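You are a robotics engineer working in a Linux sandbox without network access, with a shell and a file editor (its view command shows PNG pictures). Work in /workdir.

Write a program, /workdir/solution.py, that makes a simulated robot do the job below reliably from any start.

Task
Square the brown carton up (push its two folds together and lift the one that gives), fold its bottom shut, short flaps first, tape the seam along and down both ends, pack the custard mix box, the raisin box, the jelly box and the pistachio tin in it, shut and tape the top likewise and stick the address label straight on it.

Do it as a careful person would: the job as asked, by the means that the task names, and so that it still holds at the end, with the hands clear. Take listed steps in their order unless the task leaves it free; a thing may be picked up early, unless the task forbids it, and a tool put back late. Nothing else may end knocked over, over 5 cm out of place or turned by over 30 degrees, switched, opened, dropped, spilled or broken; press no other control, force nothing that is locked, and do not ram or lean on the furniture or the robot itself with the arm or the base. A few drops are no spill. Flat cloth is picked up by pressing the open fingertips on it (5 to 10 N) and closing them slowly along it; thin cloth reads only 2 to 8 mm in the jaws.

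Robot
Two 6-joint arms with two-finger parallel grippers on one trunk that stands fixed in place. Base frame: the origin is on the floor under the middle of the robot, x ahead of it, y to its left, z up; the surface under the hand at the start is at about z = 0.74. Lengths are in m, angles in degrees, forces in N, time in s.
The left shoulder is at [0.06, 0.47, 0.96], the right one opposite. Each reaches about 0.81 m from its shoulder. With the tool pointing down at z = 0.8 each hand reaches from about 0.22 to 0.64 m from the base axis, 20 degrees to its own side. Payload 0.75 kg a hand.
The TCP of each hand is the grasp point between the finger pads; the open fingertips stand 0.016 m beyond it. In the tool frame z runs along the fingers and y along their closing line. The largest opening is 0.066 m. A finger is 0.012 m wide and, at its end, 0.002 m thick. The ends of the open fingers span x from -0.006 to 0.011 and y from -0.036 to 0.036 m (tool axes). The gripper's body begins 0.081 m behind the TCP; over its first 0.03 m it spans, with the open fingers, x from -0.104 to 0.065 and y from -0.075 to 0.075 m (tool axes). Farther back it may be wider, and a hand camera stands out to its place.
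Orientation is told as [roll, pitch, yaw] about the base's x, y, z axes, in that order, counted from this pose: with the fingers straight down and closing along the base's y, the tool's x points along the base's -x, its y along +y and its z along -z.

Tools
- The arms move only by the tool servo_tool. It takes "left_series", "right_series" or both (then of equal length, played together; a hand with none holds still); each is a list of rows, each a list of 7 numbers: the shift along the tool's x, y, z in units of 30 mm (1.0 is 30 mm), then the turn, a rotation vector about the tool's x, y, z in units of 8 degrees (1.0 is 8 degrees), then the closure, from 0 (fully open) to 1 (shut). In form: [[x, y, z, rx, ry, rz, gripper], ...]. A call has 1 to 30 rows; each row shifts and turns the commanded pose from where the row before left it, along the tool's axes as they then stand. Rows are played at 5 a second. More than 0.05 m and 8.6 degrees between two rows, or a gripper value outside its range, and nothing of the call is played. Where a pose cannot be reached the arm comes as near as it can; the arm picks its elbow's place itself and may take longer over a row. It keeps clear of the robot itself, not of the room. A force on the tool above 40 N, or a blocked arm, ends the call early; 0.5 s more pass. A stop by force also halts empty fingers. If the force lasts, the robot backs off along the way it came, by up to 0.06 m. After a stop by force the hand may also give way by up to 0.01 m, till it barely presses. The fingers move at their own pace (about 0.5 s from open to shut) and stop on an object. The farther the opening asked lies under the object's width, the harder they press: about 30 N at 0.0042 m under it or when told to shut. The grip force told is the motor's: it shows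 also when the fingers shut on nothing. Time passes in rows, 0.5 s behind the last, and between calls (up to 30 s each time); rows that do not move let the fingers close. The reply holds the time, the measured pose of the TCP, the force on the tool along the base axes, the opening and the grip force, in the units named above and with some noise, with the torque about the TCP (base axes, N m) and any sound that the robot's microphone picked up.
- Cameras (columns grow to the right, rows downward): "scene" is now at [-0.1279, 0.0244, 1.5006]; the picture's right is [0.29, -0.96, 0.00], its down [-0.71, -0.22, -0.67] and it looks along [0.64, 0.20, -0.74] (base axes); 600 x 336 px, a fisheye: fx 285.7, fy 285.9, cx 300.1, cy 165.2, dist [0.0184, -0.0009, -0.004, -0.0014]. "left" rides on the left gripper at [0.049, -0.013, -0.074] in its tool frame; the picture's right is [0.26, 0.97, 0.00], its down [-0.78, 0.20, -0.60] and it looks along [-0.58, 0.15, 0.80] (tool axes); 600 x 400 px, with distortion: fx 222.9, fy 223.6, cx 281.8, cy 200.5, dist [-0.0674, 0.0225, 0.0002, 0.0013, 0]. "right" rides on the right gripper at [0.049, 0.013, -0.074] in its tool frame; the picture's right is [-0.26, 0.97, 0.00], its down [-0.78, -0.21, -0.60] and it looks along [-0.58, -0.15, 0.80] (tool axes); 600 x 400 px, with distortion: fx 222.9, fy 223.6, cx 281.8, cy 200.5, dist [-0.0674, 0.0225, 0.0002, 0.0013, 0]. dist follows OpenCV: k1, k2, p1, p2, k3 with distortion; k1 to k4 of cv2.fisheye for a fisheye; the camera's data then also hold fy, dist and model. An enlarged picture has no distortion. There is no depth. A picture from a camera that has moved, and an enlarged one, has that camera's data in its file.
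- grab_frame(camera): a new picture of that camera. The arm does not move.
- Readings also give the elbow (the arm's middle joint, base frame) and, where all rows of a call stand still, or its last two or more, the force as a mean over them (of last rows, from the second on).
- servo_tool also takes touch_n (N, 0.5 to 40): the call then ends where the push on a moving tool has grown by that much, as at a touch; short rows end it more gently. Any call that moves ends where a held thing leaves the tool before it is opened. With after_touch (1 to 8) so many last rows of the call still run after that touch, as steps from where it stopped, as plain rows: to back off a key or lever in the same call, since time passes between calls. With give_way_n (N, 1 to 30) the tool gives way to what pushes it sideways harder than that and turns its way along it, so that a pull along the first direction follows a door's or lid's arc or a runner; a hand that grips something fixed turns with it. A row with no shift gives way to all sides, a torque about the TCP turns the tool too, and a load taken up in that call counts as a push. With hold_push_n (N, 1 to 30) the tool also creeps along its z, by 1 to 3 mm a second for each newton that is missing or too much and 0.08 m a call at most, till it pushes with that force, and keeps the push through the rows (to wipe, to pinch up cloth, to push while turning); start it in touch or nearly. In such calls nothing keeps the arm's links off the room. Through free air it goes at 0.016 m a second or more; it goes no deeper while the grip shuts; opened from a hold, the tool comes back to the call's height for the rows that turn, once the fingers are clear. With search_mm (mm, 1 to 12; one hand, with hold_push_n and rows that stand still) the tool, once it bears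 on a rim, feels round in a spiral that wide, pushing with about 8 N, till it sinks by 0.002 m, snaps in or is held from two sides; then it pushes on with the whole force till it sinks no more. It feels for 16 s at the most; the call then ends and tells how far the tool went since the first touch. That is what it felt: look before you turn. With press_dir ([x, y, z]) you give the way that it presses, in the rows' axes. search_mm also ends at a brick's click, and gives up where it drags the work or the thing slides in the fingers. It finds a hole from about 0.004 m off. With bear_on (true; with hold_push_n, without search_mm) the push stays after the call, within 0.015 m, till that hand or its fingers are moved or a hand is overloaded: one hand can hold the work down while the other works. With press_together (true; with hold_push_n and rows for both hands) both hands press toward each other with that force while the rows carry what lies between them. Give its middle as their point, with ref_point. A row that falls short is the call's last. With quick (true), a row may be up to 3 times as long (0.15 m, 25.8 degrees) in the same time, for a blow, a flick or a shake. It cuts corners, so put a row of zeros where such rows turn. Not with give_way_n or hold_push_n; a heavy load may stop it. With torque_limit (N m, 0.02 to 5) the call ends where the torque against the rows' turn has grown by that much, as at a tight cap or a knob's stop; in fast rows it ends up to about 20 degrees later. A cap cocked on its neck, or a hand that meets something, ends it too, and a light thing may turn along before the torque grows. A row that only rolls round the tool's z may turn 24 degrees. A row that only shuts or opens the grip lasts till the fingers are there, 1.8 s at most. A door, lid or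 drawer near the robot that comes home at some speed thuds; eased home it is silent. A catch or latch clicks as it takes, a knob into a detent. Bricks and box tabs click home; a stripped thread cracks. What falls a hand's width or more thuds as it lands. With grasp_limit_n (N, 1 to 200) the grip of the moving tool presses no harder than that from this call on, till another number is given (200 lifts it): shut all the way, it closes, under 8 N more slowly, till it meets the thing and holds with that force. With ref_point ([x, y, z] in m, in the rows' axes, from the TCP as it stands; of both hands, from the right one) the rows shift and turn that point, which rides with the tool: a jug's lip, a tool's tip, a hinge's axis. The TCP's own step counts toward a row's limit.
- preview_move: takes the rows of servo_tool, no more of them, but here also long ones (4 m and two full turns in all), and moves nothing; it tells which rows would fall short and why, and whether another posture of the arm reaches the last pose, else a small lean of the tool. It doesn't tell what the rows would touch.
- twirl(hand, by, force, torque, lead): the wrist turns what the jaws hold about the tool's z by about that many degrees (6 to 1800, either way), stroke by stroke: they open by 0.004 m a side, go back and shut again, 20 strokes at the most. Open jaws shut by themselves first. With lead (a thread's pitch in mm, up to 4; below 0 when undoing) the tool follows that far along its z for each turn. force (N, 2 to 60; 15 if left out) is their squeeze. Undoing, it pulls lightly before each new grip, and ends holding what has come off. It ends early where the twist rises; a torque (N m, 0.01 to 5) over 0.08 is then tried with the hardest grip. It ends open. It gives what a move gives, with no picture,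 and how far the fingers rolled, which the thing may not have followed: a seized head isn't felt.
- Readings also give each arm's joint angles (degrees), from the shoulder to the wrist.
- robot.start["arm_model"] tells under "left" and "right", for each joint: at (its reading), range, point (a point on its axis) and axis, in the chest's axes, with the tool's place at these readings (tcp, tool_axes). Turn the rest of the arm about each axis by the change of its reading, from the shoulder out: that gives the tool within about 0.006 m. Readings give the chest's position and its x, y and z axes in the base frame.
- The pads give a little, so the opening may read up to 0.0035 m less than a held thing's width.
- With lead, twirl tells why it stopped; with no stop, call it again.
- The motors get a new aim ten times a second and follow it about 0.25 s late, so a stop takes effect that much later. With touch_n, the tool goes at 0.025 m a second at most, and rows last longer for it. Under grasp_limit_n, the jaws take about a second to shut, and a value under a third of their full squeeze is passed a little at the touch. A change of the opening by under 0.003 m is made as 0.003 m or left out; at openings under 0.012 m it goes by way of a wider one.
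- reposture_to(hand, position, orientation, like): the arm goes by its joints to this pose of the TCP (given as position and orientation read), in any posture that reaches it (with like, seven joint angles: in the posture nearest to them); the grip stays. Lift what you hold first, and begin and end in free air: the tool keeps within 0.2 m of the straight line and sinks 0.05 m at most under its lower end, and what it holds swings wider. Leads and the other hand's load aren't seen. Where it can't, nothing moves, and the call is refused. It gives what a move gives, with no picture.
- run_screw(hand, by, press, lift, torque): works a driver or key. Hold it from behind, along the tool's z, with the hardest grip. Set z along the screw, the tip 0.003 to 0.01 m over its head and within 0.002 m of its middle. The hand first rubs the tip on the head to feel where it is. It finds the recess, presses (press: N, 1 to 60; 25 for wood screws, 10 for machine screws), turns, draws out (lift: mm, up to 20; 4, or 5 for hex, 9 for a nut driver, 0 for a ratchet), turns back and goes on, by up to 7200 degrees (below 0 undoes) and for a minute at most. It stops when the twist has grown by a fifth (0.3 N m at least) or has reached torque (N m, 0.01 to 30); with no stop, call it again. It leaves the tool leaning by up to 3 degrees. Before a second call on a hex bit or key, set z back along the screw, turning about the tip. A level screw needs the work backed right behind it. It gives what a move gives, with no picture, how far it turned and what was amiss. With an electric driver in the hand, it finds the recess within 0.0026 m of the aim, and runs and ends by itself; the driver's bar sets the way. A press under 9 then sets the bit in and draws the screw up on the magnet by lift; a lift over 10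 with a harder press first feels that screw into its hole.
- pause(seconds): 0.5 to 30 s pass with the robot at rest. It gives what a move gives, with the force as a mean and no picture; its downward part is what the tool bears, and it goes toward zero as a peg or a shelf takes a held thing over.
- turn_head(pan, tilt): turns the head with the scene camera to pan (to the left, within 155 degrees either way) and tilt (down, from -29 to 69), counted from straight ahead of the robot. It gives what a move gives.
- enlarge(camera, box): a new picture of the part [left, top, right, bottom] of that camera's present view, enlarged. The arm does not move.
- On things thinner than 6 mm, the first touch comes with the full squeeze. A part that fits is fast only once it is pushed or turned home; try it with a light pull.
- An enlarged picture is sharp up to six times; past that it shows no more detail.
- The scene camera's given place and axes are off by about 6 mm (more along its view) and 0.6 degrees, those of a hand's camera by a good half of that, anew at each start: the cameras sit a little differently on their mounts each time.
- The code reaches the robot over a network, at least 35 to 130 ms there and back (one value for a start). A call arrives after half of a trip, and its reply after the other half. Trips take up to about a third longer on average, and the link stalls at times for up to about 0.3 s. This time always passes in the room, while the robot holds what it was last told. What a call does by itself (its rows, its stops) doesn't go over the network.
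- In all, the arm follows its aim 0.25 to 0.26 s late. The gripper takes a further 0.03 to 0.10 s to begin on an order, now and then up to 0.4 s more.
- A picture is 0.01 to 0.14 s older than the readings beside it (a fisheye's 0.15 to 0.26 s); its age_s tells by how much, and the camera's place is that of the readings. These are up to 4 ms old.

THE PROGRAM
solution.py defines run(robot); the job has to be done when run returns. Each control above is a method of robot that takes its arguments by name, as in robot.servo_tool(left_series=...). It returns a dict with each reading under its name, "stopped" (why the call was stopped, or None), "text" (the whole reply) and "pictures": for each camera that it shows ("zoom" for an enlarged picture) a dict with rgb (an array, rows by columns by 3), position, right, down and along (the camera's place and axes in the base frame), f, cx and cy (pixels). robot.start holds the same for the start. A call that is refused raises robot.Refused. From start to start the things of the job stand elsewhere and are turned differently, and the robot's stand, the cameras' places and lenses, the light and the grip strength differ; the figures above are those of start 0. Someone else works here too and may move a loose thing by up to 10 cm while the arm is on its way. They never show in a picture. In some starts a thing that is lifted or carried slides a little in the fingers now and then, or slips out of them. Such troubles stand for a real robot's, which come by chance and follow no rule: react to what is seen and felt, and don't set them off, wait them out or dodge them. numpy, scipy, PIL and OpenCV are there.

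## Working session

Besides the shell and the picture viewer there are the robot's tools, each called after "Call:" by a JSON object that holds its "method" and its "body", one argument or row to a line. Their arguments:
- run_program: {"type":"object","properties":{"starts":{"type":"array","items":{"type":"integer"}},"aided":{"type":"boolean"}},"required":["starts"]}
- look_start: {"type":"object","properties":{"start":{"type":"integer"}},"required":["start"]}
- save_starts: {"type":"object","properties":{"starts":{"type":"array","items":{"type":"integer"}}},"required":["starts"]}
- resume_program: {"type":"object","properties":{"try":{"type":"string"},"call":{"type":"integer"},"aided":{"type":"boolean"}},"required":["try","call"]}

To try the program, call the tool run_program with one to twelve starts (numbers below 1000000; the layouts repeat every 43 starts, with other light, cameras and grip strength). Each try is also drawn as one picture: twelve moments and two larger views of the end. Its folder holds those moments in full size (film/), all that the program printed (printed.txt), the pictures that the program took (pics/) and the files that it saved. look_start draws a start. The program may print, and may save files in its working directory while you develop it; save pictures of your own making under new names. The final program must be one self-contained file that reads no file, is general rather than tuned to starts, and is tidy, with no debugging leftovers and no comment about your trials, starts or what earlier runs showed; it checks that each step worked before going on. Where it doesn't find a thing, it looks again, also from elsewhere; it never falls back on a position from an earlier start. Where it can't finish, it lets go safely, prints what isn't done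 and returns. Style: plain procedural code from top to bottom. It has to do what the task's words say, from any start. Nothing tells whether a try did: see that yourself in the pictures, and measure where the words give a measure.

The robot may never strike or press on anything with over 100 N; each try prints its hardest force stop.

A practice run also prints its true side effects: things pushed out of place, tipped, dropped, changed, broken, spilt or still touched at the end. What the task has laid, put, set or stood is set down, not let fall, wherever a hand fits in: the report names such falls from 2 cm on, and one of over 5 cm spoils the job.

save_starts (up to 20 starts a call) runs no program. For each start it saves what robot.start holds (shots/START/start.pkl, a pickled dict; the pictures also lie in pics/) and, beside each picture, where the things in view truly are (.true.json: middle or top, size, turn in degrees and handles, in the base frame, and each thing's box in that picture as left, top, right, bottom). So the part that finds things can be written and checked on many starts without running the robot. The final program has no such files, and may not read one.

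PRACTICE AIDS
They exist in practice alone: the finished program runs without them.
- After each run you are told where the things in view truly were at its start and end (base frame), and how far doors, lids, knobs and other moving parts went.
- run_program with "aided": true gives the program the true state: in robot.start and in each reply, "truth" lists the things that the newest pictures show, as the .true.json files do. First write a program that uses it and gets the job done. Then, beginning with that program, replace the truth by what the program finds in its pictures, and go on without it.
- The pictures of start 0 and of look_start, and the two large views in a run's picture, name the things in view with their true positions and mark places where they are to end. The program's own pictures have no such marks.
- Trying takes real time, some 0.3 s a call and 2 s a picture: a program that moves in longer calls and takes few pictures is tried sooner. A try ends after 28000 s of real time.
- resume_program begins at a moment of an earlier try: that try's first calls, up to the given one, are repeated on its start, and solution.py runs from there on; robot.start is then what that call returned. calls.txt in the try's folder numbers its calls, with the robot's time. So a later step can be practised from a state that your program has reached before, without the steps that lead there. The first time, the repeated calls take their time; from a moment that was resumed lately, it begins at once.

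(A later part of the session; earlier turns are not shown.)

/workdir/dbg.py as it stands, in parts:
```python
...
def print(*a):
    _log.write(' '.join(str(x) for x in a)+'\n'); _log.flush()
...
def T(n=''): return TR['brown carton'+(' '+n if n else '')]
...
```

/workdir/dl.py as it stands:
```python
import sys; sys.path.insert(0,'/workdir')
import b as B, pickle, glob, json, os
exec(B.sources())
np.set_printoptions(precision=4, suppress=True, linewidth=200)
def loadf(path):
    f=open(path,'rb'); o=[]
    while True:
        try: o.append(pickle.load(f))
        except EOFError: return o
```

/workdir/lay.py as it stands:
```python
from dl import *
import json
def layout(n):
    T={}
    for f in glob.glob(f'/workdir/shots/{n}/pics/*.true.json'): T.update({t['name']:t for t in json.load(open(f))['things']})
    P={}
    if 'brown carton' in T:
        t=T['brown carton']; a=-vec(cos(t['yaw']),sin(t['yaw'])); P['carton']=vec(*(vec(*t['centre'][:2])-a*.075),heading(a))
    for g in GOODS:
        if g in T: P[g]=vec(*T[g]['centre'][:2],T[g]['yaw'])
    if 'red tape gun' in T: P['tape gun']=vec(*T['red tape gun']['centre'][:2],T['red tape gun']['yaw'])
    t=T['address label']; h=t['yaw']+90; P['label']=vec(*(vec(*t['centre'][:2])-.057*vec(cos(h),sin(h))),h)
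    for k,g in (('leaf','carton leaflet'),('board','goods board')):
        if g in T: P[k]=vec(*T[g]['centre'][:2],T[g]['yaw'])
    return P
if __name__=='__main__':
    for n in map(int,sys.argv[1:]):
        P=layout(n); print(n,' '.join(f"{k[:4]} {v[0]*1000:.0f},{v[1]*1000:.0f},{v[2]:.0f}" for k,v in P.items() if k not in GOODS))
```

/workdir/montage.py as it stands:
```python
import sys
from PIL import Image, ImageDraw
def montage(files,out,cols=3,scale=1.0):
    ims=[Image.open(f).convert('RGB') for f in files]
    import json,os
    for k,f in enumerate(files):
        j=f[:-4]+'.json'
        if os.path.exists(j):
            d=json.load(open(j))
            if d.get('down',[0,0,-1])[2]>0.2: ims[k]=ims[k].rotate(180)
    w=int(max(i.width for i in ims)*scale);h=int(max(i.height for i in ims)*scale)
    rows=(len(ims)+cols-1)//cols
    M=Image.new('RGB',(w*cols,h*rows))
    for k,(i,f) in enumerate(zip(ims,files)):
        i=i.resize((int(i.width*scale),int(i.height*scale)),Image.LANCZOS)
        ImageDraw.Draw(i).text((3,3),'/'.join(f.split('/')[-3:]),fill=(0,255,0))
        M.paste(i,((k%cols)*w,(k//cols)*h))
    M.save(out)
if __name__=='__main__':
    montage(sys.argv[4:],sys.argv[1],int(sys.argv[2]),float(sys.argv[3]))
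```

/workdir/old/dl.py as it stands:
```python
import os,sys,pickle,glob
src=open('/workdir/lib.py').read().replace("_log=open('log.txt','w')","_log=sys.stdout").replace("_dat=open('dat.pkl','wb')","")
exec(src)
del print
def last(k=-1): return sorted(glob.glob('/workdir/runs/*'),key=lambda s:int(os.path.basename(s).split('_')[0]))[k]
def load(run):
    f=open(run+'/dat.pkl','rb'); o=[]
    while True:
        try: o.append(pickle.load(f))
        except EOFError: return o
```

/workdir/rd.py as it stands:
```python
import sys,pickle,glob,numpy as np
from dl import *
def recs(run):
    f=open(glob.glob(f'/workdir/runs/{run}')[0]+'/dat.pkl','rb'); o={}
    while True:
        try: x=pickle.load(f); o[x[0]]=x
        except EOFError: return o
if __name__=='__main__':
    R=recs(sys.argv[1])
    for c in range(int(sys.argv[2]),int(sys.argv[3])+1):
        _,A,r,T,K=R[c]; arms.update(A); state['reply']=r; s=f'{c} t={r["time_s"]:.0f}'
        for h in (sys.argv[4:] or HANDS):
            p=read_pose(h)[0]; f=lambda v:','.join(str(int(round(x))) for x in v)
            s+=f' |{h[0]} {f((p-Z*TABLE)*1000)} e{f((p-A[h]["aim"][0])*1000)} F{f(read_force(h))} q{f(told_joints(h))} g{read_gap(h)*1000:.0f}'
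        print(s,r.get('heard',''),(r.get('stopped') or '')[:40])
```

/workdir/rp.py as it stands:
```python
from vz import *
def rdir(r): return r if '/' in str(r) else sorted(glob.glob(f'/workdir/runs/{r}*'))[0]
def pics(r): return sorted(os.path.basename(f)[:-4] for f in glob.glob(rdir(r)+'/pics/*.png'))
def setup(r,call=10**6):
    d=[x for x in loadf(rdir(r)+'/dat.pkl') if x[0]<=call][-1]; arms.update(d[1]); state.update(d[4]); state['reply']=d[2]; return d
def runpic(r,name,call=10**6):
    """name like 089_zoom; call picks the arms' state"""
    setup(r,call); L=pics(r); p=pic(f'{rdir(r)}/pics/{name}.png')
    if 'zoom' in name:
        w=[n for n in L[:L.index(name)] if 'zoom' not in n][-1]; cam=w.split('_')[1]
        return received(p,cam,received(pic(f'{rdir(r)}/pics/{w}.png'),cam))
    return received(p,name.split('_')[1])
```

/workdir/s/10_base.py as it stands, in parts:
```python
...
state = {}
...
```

View /workdir/v/m.png

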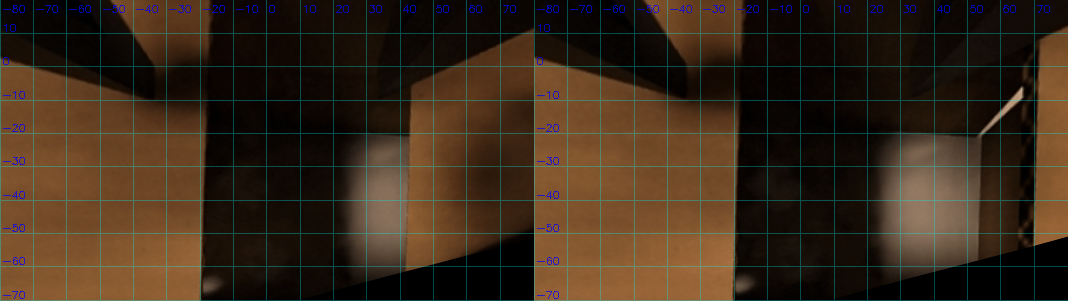

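```bash
cd /workdir && for n in 4 7 10 14 20 21 22 23 24 25 26 27; do echo "## $n"; awk '/== 1 /,/== 2 /' runs/093_start$n/log.txt | grep -E ' sq (0|9|20|30) (1|2|9)|STOP|TROUBLE' | head -9 | sed -E 's/^\[[0-9]+\] sq //; s/ g=[0-9]+//; s/\|l [-0-9,]+ /|l /; s/span=//' | cut -c1-100; done
```

```text
## 4
0 14 w=2.0 351 |l e3,3,0 F-6,23,9 |r 368,-400,18 e-1,5,2 F3,-15,-4
9 14 w=2.0 351 |l e3,3,0 F-4,23,8 |r 367,-399,42 e-2,4,2 F4,-15,-4
20 11 w=2.0 352 |l e3,2,1 F-4,20,10 |r 368,-397,69 e-1,-1,2 F4,-12,-2
30 9 w=2.0 354 |l e3,3,1 F-5,21,6 |r 371,-392,92 e2,-7,2 F1,-16,1
0 20 w=2.2 349 |l e0,2,1 F-7,32,9 |r 368,-400,18 e-1,5,2 F3,-22,-3
9 20 w=12.0 349 |l e1,1,0 F-6,28,8 |r 368,-399,44 e-1,5,4 F5,-20,0
20 17 w=23.2 346 |l e2,0,0 F-4,25,10 |r 368,-391,71 e-1,5,5 F5,-17,1
30 12 w=33.0 341 |l e2,0,0 F-4,21,1 |r 367,-381,94 e-1,5,4 F0,-12,3
## 7
0 14 w=2.0 351 |l e2,3,0 F-4,20,7 |r 369,-366,17 e-2,4,1 F1,-16,0
9 14 w=2.0 352 |l e3,2,0 F-3,19,6 |r 369,-365,42 e-2,3,3 F3,-14,-2
20 11 w=2.0 353 |l e3,2,0 F-3,18,6 |r 368,-362,69 e-2,-1,3 F3,-13,-2
30 9 w=2.0 355 |l e3,2,0 F-5,18,2 |r 372,-358,92 e2,-7,2 F1,-16,1
0 20 w=2.0 351 |l e3,3,0 F-6,31,8 |r 369,-365,17 e-2,5,1 F5,-24,3
9 20 w=12.3 350 |l e4,2,0 F-5,27,7 |r 368,-363,44 e-2,5,4 F4,-22,0
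20 17 w=23.4 347 |l e4,1,0 F-4,23,6 |r 367,-357,71 e-3,4,5 F3,-16,2
30 12 w=34.0 341 |l e4,1,0 F-4,16,0 |r 371,-345,96 e1,5,6 F1,-11,2
## 10
0 14 w=2.0 351 |l e2,2,0 F1,17,8 |r 366,-335,17 e0,4,1 F-3,-14,0
9 14 w=2.0 351 |l e2,2,0 F1,18,9 |r 366,-333,42 e0,4,3 F1,-14,-2
20 11 w=2.0 352 |l e2,2,0 F-2,16,6 |r 368,-331,69 e1,-1,2 F-2,-12,-3
30 9 w=2.0 354 |l e3,2,0 F2,12,9 |r 373,-328,92 e4,-8,2 F-2,-17,1
0 20 w=2.6 351 |l e1,2,0 F-2,28,10 |r 366,-335,18 e1,4,2 F-7,-19,1
STOP 89 stopped in row 2 (left hand): the arm was blocked (hand on something outside); the commanded
TROUBLE [89] square the carton up: a move was stopped in row 2 (left hand): the arm was blocked (han
## 14
0 14 w=2.0 354 |l e0,2,-1 F-3,19,8 |r 365,-276,18 e1,1,2 F-5,-19,2
9 14 w=11.6 354 |l e0,2,-1 F-2,19,6 |r 368,-274,43 e3,1,4 F0,-14,-4
20 11 w=22.2 351 |l e-1,2,-3 F-3,17,5 |r 366,-267,69 e1,1,2 F-1,-11,-2
30 9 w=33.3 346 |l e0,2,-3 F-1,13,-1 |r 369,-255,95 e2,3,5 F1,-9,2
## 20
0 14 w=2.0 352 |l e3,3,0 F-4,25,10 |r 339,-386,19 e1,3,3 F-4,-16,1
9 14 w=2.0 298 |l e-45,-31,1 F-4,6,1 |r 333,-366,44 e-6,21,5 F2,0,-4
TROUBLE [81] square the carton up: a fingertip has slipped off its fold lift_fold:994<square_up:1021
0 14 w=2.0 352 |l e2,-1,0 F-2,25,9 |r 336,-388,15 e0,0,0 F-6,-17,2
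9 14 w=12.0 351 |l e2,-1,0 F-2,22,8 |r 335,-386,41 e-1,1,2 F1,-16,-1
20 11 w=23.0 348 |l e2,-2,0 F2,14,10 |r 335,-379,68 e-2,1,2 F-3,-11,-1
30 9 w=32.9 343 |l e2,-2,0 F-5,20,2 |r 338,-369,92 e-1,0,2 F-2,-11,1
## 21
0 14 w=2.2 353 |l e2,1,0 F-6,24,9 |r 383,-424,18 e2,0,2 F5,-19,-3
9 14 w=11.4 353 |l e3,0,0 F-4,18,7 |r 382,-423,42 e1,-1,2 F6,-16,-2
20 11 w=22.3 350 |l e3,-1,0 F0,11,6 |r 381,-416,69 e0,-1,2 F6,-13,0
30 9 w=32.8 345 |l e2,-1,0 F-4,16,1 |r 380,-405,93 e1,-1,3 F2,-9,1
## 22
0 14 w=2.0 352 |l e3,3,0 F-7,24,10 |r 400,-322,17 e0,4,1 F0,-16,2
9 14 w=2.0 352 |l e3,2,0 F-6,22,10 |r 398,-321,42 e-1,2,3 F3,-14,-2
20 11 w=2.0 353 |l e3,2,0 F-4,18,9 |r 399,-318,68 e0,-2,2 F1,-13,-2
30 9 w=2.0 355 |l e3,2,0 F-5,17,6 |r 402,-314,92 e3,-8,2 F0,-16,0
0 20 w=2.0 351 |l e1,2,0 F-7,30,10 |r 395,-323,16 e-5,3,0 F1,-22,2
9 20 w=12.2 351 |l e1,1,0 F-5,27,10 |r 396,-320,42 e-4,3,3 F2,-19,-1
20 17 w=23.5 347 |l e1,1,0 F-5,25,11 |r 397,-312,70 e-2,4,4 F0,-16,1
30 12 w=34.6 341 |l e1,1,0 F-5,20,7 |r 398,-300,96 e-2,6,6 F1,-11,2
## 23
0 14 w=2.0 352 |l e0,0,-1 F-9,25,12 |r 403,-344,18 e2,1,2 F-2,-18,6
9 14 w=11.3 352 |l e0,0,-1 F-5,21,8 |r 399,-342,42 e-1,1,3 F4,-15,-2
20 11 w=22.3 348 |l e1,-1,-1 F-4,18,8 |r 400,-335,70 e0,1,3 F-1,-12,0
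30 9 w=32.6 343 |l e1,-2,-1 F-4,14,7 |r 400,-324,94 e0,1,4 F2,-9,1
## 24
0 14 w=2.0 352 |l e3,2,-1 F-5,22,12 |r 389,-350,17 e-3,2,1 F4,-16,2
9 14 w=2.0 353 |l e3,1,-1 F-3,18,7 |r 388,-349,42 e-3,1,2 F3,-14,-3
20 11 w=2.0 310 |l e-22,-21,2 F-4,3,1 |r 380,-322,69 e-11,21,3 F4,0,-3
30 9 w=2.0 312 |l e-17,-19,3 F-3,3,0 |r 383,-317,93 e-8,15,3 F0,0,-4
TROUBLE [116] square the carton up: the carton is not to be seen find:662<find_carton:853<open_carto
## 25
0 14 w=2.0 352 |l e0,1,0 F-3,18,6 |r 373,-308,15 e-1,1,-1 F-3,-16,1
9 14 w=11.4 351 |l e0,0,0 F-3,18,7 |r 372,-306,39 e-3,2,0 F4,-14,-3
20 11 w=21.9 348 |l e0,0,0 F-5,16,6 |r 371,-299,65 e-3,1,-1 F-1,-10,-3
30 9 w=32.7 342 |l e1,-1,0 F-5,16,1 |r 371,-288,91 e-3,2,1 F0,-10,0
## 26
0 14 w=2.0 352 |l e3,3,1 F-6,20,12 |r 403,-292,18 e1,4,2 F-1,-16,3
9 14 w=2.0 352 |l e3,3,1 F-4,19,8 |r 402,-291,43 e-1,3,3 F5,-14,-3
20 11 w=2.0 353 |l e3,2,1 F-2,17,10 |r 403,-288,68 e0,-1,2 F0,-12,-2
30 9 w=2.1 354 |l e3,2,1 F-6,16,5 |r 405,-284,91 e3,-8,1 F1,-15,0
0 20 w=2.0 351 |l e-1,0,1 F-8,31,11 |r 403,-294,18 e0,2,2 F0,-23,5
9 20 w=12.1 350 |l e0,0,1 F-7,27,8 |r 403,-291,44 e0,2,5 F6,-20,0
20 17 w=23.4 347 |l e0,-1,1 F-4,24,16 |r 402,-284,72 e0,3,6 F0,-17,1
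30 12 w=34.5 341 |l e0,-1,1 F-4,18,5 |r 401,-272,98 e-1,5,8 F1,-11,3
## 27
0 14 w=2.0 349 |l e4,0,4 F-4,20,10 |r 403,-386,17 e-1,3,1 F3,-16,-3
9 14 w=2.0 350 |l e4,0,4 F-2,19,10 |r 403,-385,41 e-1,2,2 F4,-13,-2
20 11 w=2.0 350 |l e4,0,4 F-5,19,10 |r 403,-381,68 e0,-2,1 F4,-13,-2
30 9 w=2.0 352 |l e4,0,4 F-2,15,9 |r 405,-378,91 e2,-8,1 F2,-15,1
0 20 w=2.7 348 |l e4,-1,4 F-2,26,12 |r 403,-386,18 e-1,3,2 F4,-23,-3
9 20 w=12.2 348 |l e4,-1,4 F-3,22,9 |r 402,-384,43 e-2,3,3 F4,-19,-1
20 17 w=23.0 344 |l e4,-2,4 F-6,24,9 |r 400,-376,69 e-3,3,3 F2,-16,2
30 12 w=33.7 339 |l e4,-1,4 F-4,18,5 |r 402,-365,94 e0,4,4 F0,-11,2
```

```bash
cd /workdir && awk '/== 1 /,/== 2 /' runs/093_start20/log.txt | grep -E 'flat|carry|TROUBLE' | cut -c1-190 | head -32
```

```text
flat [ 0.4326 -0.2117 84.6887] -0.00015244508164646842 goal [ 0.36 -0.22 81.  ] 0.01873683444561941
[65] carry 0.0 [0.434, -0.279, 0.751] -95.0 |l 450,-31,3 e1,0,1 F5,2,4 |r 413,-395,7 e-3,-2,2 F-6,-11,4
[66] carry 1.0 [0.361, -0.286, 0.751] -99.0 |l 394,-38,2 e6,2,0 F-2,13,1 |r 332,-399,8 e0,1,3 F3,-6,-4
flat [ 0.3636 -0.2206 81.4984] 0.018711477161406385 goal [ 0.36 -0.22 81.  ] 0.01873683444561941
TROUBLE [81] square the carton up: a fingertip has slipped off its fold lift_fold:994<square_up:1021<open_carton:1775<attempt:1867
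flat [ 0.3489 -0.2764 94.5363] -0.02217996876795496 goal [ 0.36 -0.22 81.  ] 0.01873683444561941
[118] carry 0.0 [0.363, -0.34, 0.751] -84.0 |l 331,-105,11 e-3,-10,9 F-2,8,4 |r 365,-455,5 e2,2,0 F3,-5,5
[119] carry 1.0 [0.352, -0.278, 0.751] -95.0 |l 372,-59,10 e-16,-19,8 F-4,8,1 |r 336,-393,8 e4,7,3 F2,0,-2
flat [ 0.36   -0.186  82.4005] -0.015079999807702527 goal [ 0.36 -0.22 81.  ] 0.01873683444561941
[134] carry 0.0 [0.357, -0.247, 0.751] -96.0 |l 369,-22,9 e-15,-16,7 F-5,8,2 |r 335,-362,7 e-1,5,2 F-2,-2,2
flat [ 0.3679 -0.1571 81.2458] -0.02688869785127379 goal [ 0.36 -0.22 81.  ] 0.01873683444561941
[149] carry 0.0 [0.364, -0.221, 0.751] -97.0 |l 393,17,9 e-3,-6,7 F-3,8,6 |r 339,-336,5 e-1,1,0 F-1,-7,7
[150] carry 1.0 [0.358, -0.278, 0.751] -97.0 |l 383,-49,9 e-6,-9,7 F-3,9,6 |r 334,-392,7 e2,8,2 F4,0,-2
flat [ 0.3627 -0.193  81.8885] -0.008389295099607452 goal [ 0.36 -0.22 81.  ] 0.01873683444561941
[165] carry 0.0 [0.361, -0.252, 0.751] -97.0 |l 373,-29,9 e-15,-16,7 F-4,7,2 |r 338,-367,5 e1,6,0 F-3,-2,2
flat [ 0.3713 -0.164  79.3972] -0.025558082238579846 goal [ 0.36 -0.22 81.  ] 0.01873683444561941
[179] carry 0.0 [0.365, -0.228, 0.751] -98.0 |l 407,9,8 e2,-6,6 F0,7,8 |r 341,-343,6 e3,0,1 F-4,-10,3
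[180] carry 1.0 [0.356, -0.278, 0.751] -95.0 |l 383,-52,10 e-5,-12,8 F-4,11,8 |r 336,-393,8 e5,7,3 F4,1,-2
flat [ 0.3579 -0.1914 83.7559] -0.009817283807100396 goal [ 0.36 -0.22 81.  ] 0.01873683444561941
[194] carry 0.0 [0.357, -0.26, 0.751] -95.0 |l 375,-10,1 e-3,0,-1 F-6,19,5 |r 337,-375,5 e-1,-3,0 F-6,-11,9
[195] carry 1.0 [0.36, -0.286, 0.751] -99.0 |l 393,-38,1 e5,2,-1 F-3,13,4 |r 333,-400,6 e2,0,1 F2,-6,-3
flat [ 0.3622 -0.2203 81.1096] 0.01867601860751822 goal [ 0.36 -0.22 81.  ] 0.01873683444561941
```

```bash
cd /workdir && python3 rd.py 093_start20 60 66 left | cut -c1-120; python3 rd.py 093_start20 127 136 left | cut -c1-120; python3 rd.py 093_start20 188 195 left | cut -c1-120; grep -c . runs/093_start20/calls.txt; sed -n '128,135p' runs/093_start20/calls.txt | cut -c1-200
```

```text
60 t=140 |l 451,-17,25 e1,2,-2 F2,-2,1 q51,61,45,-3,64,46 g0  
61 t=141 |l 450,-18,28 e0,1,1 F-6,8,1 q51,61,44,-3,65,46 g0  
62 t=141 |l 450,-18,28 e0,1,1 F-6,8,1 q51,61,44,-3,65,46 g0  
63 t=141 |l 450,-18,28 e0,1,1 F-6,8,1 q51,61,44,-3,65,46 g0  
64 t=142 |l 451,-19,4 e1,-1,2 F1,0,2 q51,63,45,-3,62,46 g0  
65 t=144 |l 450,-31,3 e1,0,1 F5,2,4 q52,63,46,-3,58,46 g0  
66 t=147 |l 394,-38,2 e6,2,0 F-2,13,1 q57,63,44,-3,67,48 g0  
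127 t=220 |l 381,5,119 e-5,-2,-3 F-6,8,0 q55,51,45,-3,87,47 g0  
128 t=222 |l 387,7,26 e2,1,-1 F1,-1,1 q55,57,52,-3,73,47 g0  
129 t=223 |l 386,10,21 e0,4,-6 F6,-8,-3 q55,56,53,-3,72,47 g0  
130 t=224 |l 385,9,24 e0,3,-3 F1,-2,-4 q55,56,53,-3,73,47 g0  
131 t=224 |l 385,9,24 e0,3,-3 F1,-2,-4 q55,56,53,-3,73,47 g0  
132 t=224 |l 385,9,24 e0,3,-3 F1,-2,-4 q55,56,53,-3,73,47 g0  
133 t=226 |l 388,5,8 e3,-1,6 F-4,6,0 q55,58,53,-3,70,47 g0  
134 t=227 |l 369,-22,9 e-15,-16,7 F-5,8,2 q58,61,47,-2,72,48 g0  
135 t=228 |l 381,-2,9 e-4,-8,7 F5,-9,1 q56,58,53,-2,70,47 g0  
136 t=230 |l 387,6,143 e1,-1,1 F3,-5,-2 q55,50,42,-3,89,47 g0  
188 t=304 |l 373,1,121 e-6,-1,-1 F-1,1,1 q56,50,46,-2,86,49 g0  
189 t=306 |l 380,4,25 e1,2,-2 F1,0,1 q56,56,53,-3,72,49 g0  
190 t=307 |l 380,2,28 e1,1,1 F-6,8,1 q56,56,52,-3,73,49 g0  
191 t=307 |l 380,2,28 e1,1,1 F-6,8,1 q56,56,52,-3,73,49 g0  
192 t=307 |l 380,2,28 e1,1,1 F-6,8,1 q56,56,52,-3,73,49 g0  
193 t=309 |l 380,2,1 e1,1,-1 F-1,5,4 q56,59,53,-3,70,49 g0  
194 t=310 |l 375,-10,1 e-3,0,-1 F-6,19,5 q57,61,48,-3,72,50 g0  
195 t=312 |l 393,-38,1 e5,2,-1 F-3,13,4 q57,63,45,-2,66,47 g0  
764
128 221.8 s servo_tool
129 222.8 s servo_tool
130 223.7 s servo_tool
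131 223.8 s grab_frame
132 223.9 s enlarge
133 225.6 s servo_tool
134 226.7 s servo_tool
135 228.0 s servo_tool
```

```bash
cd /workdir && python3 lay.py 0 1 2 3 4 5 6 7 8 9 10 11 12 13 14 15 16 17 18 19; python3 - <<'E'
from lay import *
for n in (2,14): print({k[:4]:np.round(v,3).tolist() for k,v in layout(n).items()})
import rp
for n in (20,21,22,23,24,25,26,27):
    d=rp.setup(f'093_start{n}',60); P=state['places']; T=d[3]
    print(n,{k[:4]:[int(v[0]*1000),int(v[1]*1000),int(v[2])] for k,v in P.items() if k in('carton','tape gun')},[(k[:7],T[k]['centre'][:2]) for k in ('goods board','address label','carton leaflet') if k in T])
E
```

```text
0 labe 500,120,-4 boar 373,160,-88
1 cart 399,-195,92 labe 543,190,-32 boar 398,200,-90
2 labe 591,-160,1
3 cart 441,-208,82 labe 606,113,-34 boar 398,150,-90
4 cart 411,-209,96 labe 571,95,4 boar 388,131,-95
5 cart 433,-212,106 labe 538,117,11 boar 398,187,-106
6 cart 395,-119,101 labe 558,113,-7 boar 367,248,110
7 cart 388,-249,82 labe 584,71,-8 boar 424,163,-108
8 cart 486,-104,104 labe 593,192,15 boar 430,269,60
9 cart 401,-248,89 labe 572,82,-26 boar 383,139,-94
10 cart 417,-156,71 labe 515,150,0 boar 348,200,-90
11 labe 517,48,20 boar 348,150,-90
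12 cart 416,-152,84 labe 488,134,7 boar 358,227,-98
13 labe 575,223,-7 boar 370,233,-89
14 labe 567,247,-24 boar 374,275,-172
15 cart 391,-238,114 labe 539,15,1 boar 366,128,-97
16 cart 386,-128,86 labe 565,119,11 boar 359,247,83
17 cart 425,-102,109 labe 554,134,31 boar 384,232,-91
18 labe 468,181,9 boar 358,260,-91
19 cart 397,-100,90 labe 515,200,0 boar 348,250,-90
{'cust': [0.329, -0.092, -97.0], 'pist': [0.351, 0.031, -100.0], 'jell': [0.457, 0.002, -13.0], 'rais': [0.436, -0.116, -97.0], 'labe': [0.591, -0.16, 1.0]}
{'cust': [0.311, 0.326, -169.0], 'pist': [0.434, 0.344, -172.0], 'jell': [0.44, 0.234, -85.0], 'rais': [0.321, 0.217, -169.0], 'labe': [0.567, 0.247, -24.0], 'boar': [0.374, 0.275, -172.0]}
20 {'cart': [432, -211, 84], 'tape': [515, -562, -5]} [('goods b', [0.386, 0.152]), ('address', [0.661, 0.092]), ('carton ', [0.845, -0.237])]
21 {'cart': [438, -240, 62], 'tape': [445, -606, 353]} [('goods b', [0.398, 0.1]), ('address', [0.638, 0.056]), ('carton ', [0.756, -0.327])]
22 {'cart': [443, -122, 109], 'tape': [486, -515, 2]} [('goods b', [0.37, 0.227]), ('address', [0.579, 0.135]), ('carton ', [0.713, -0.218])]
23 {'cart': [483, -134, 104], 'tape': [515, -507, 12]} [('goods b', [0.448, 0.2]), ('address', [0.653, 0.174])]
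24 {'cart': [383, -151, 103], 'tape': [441, -593, 23]} [('goods b', [0.368, 0.189]), ('address', [0.609, 0.084]), ('carton ', [0.804, -0.219])]
25 {'cart': [441, -162, 81], 'tape': [479, -448, 11]} [('goods b', [0.39, 0.203]), ('address', [0.614, 0.137]), ('carton ', [0.789, -0.225])]
26 {'cart': [402, -93, 77], 'tape': [515, -473, 1]} [('goods b', [0.383, 0.238]), ('address', [0.638, 0.142]), ('carton ', [0.787, -0.217])]
27 {'cart': [476, -200, 80], 'tape': [507, -560, 18]} [('goods b', [0.398, 0.15]), ('address', [0.654, 0.12]), ('carton ', [0.83, -0.285])]
```

```bash
cd /workdir && python3 montage.py v/m.png 2 1.0 shots/2/pics/*scene.png $(ls runs/093_start23/pics/00[1-9]_scene.png | head -1)
```

```text
(no output)
```

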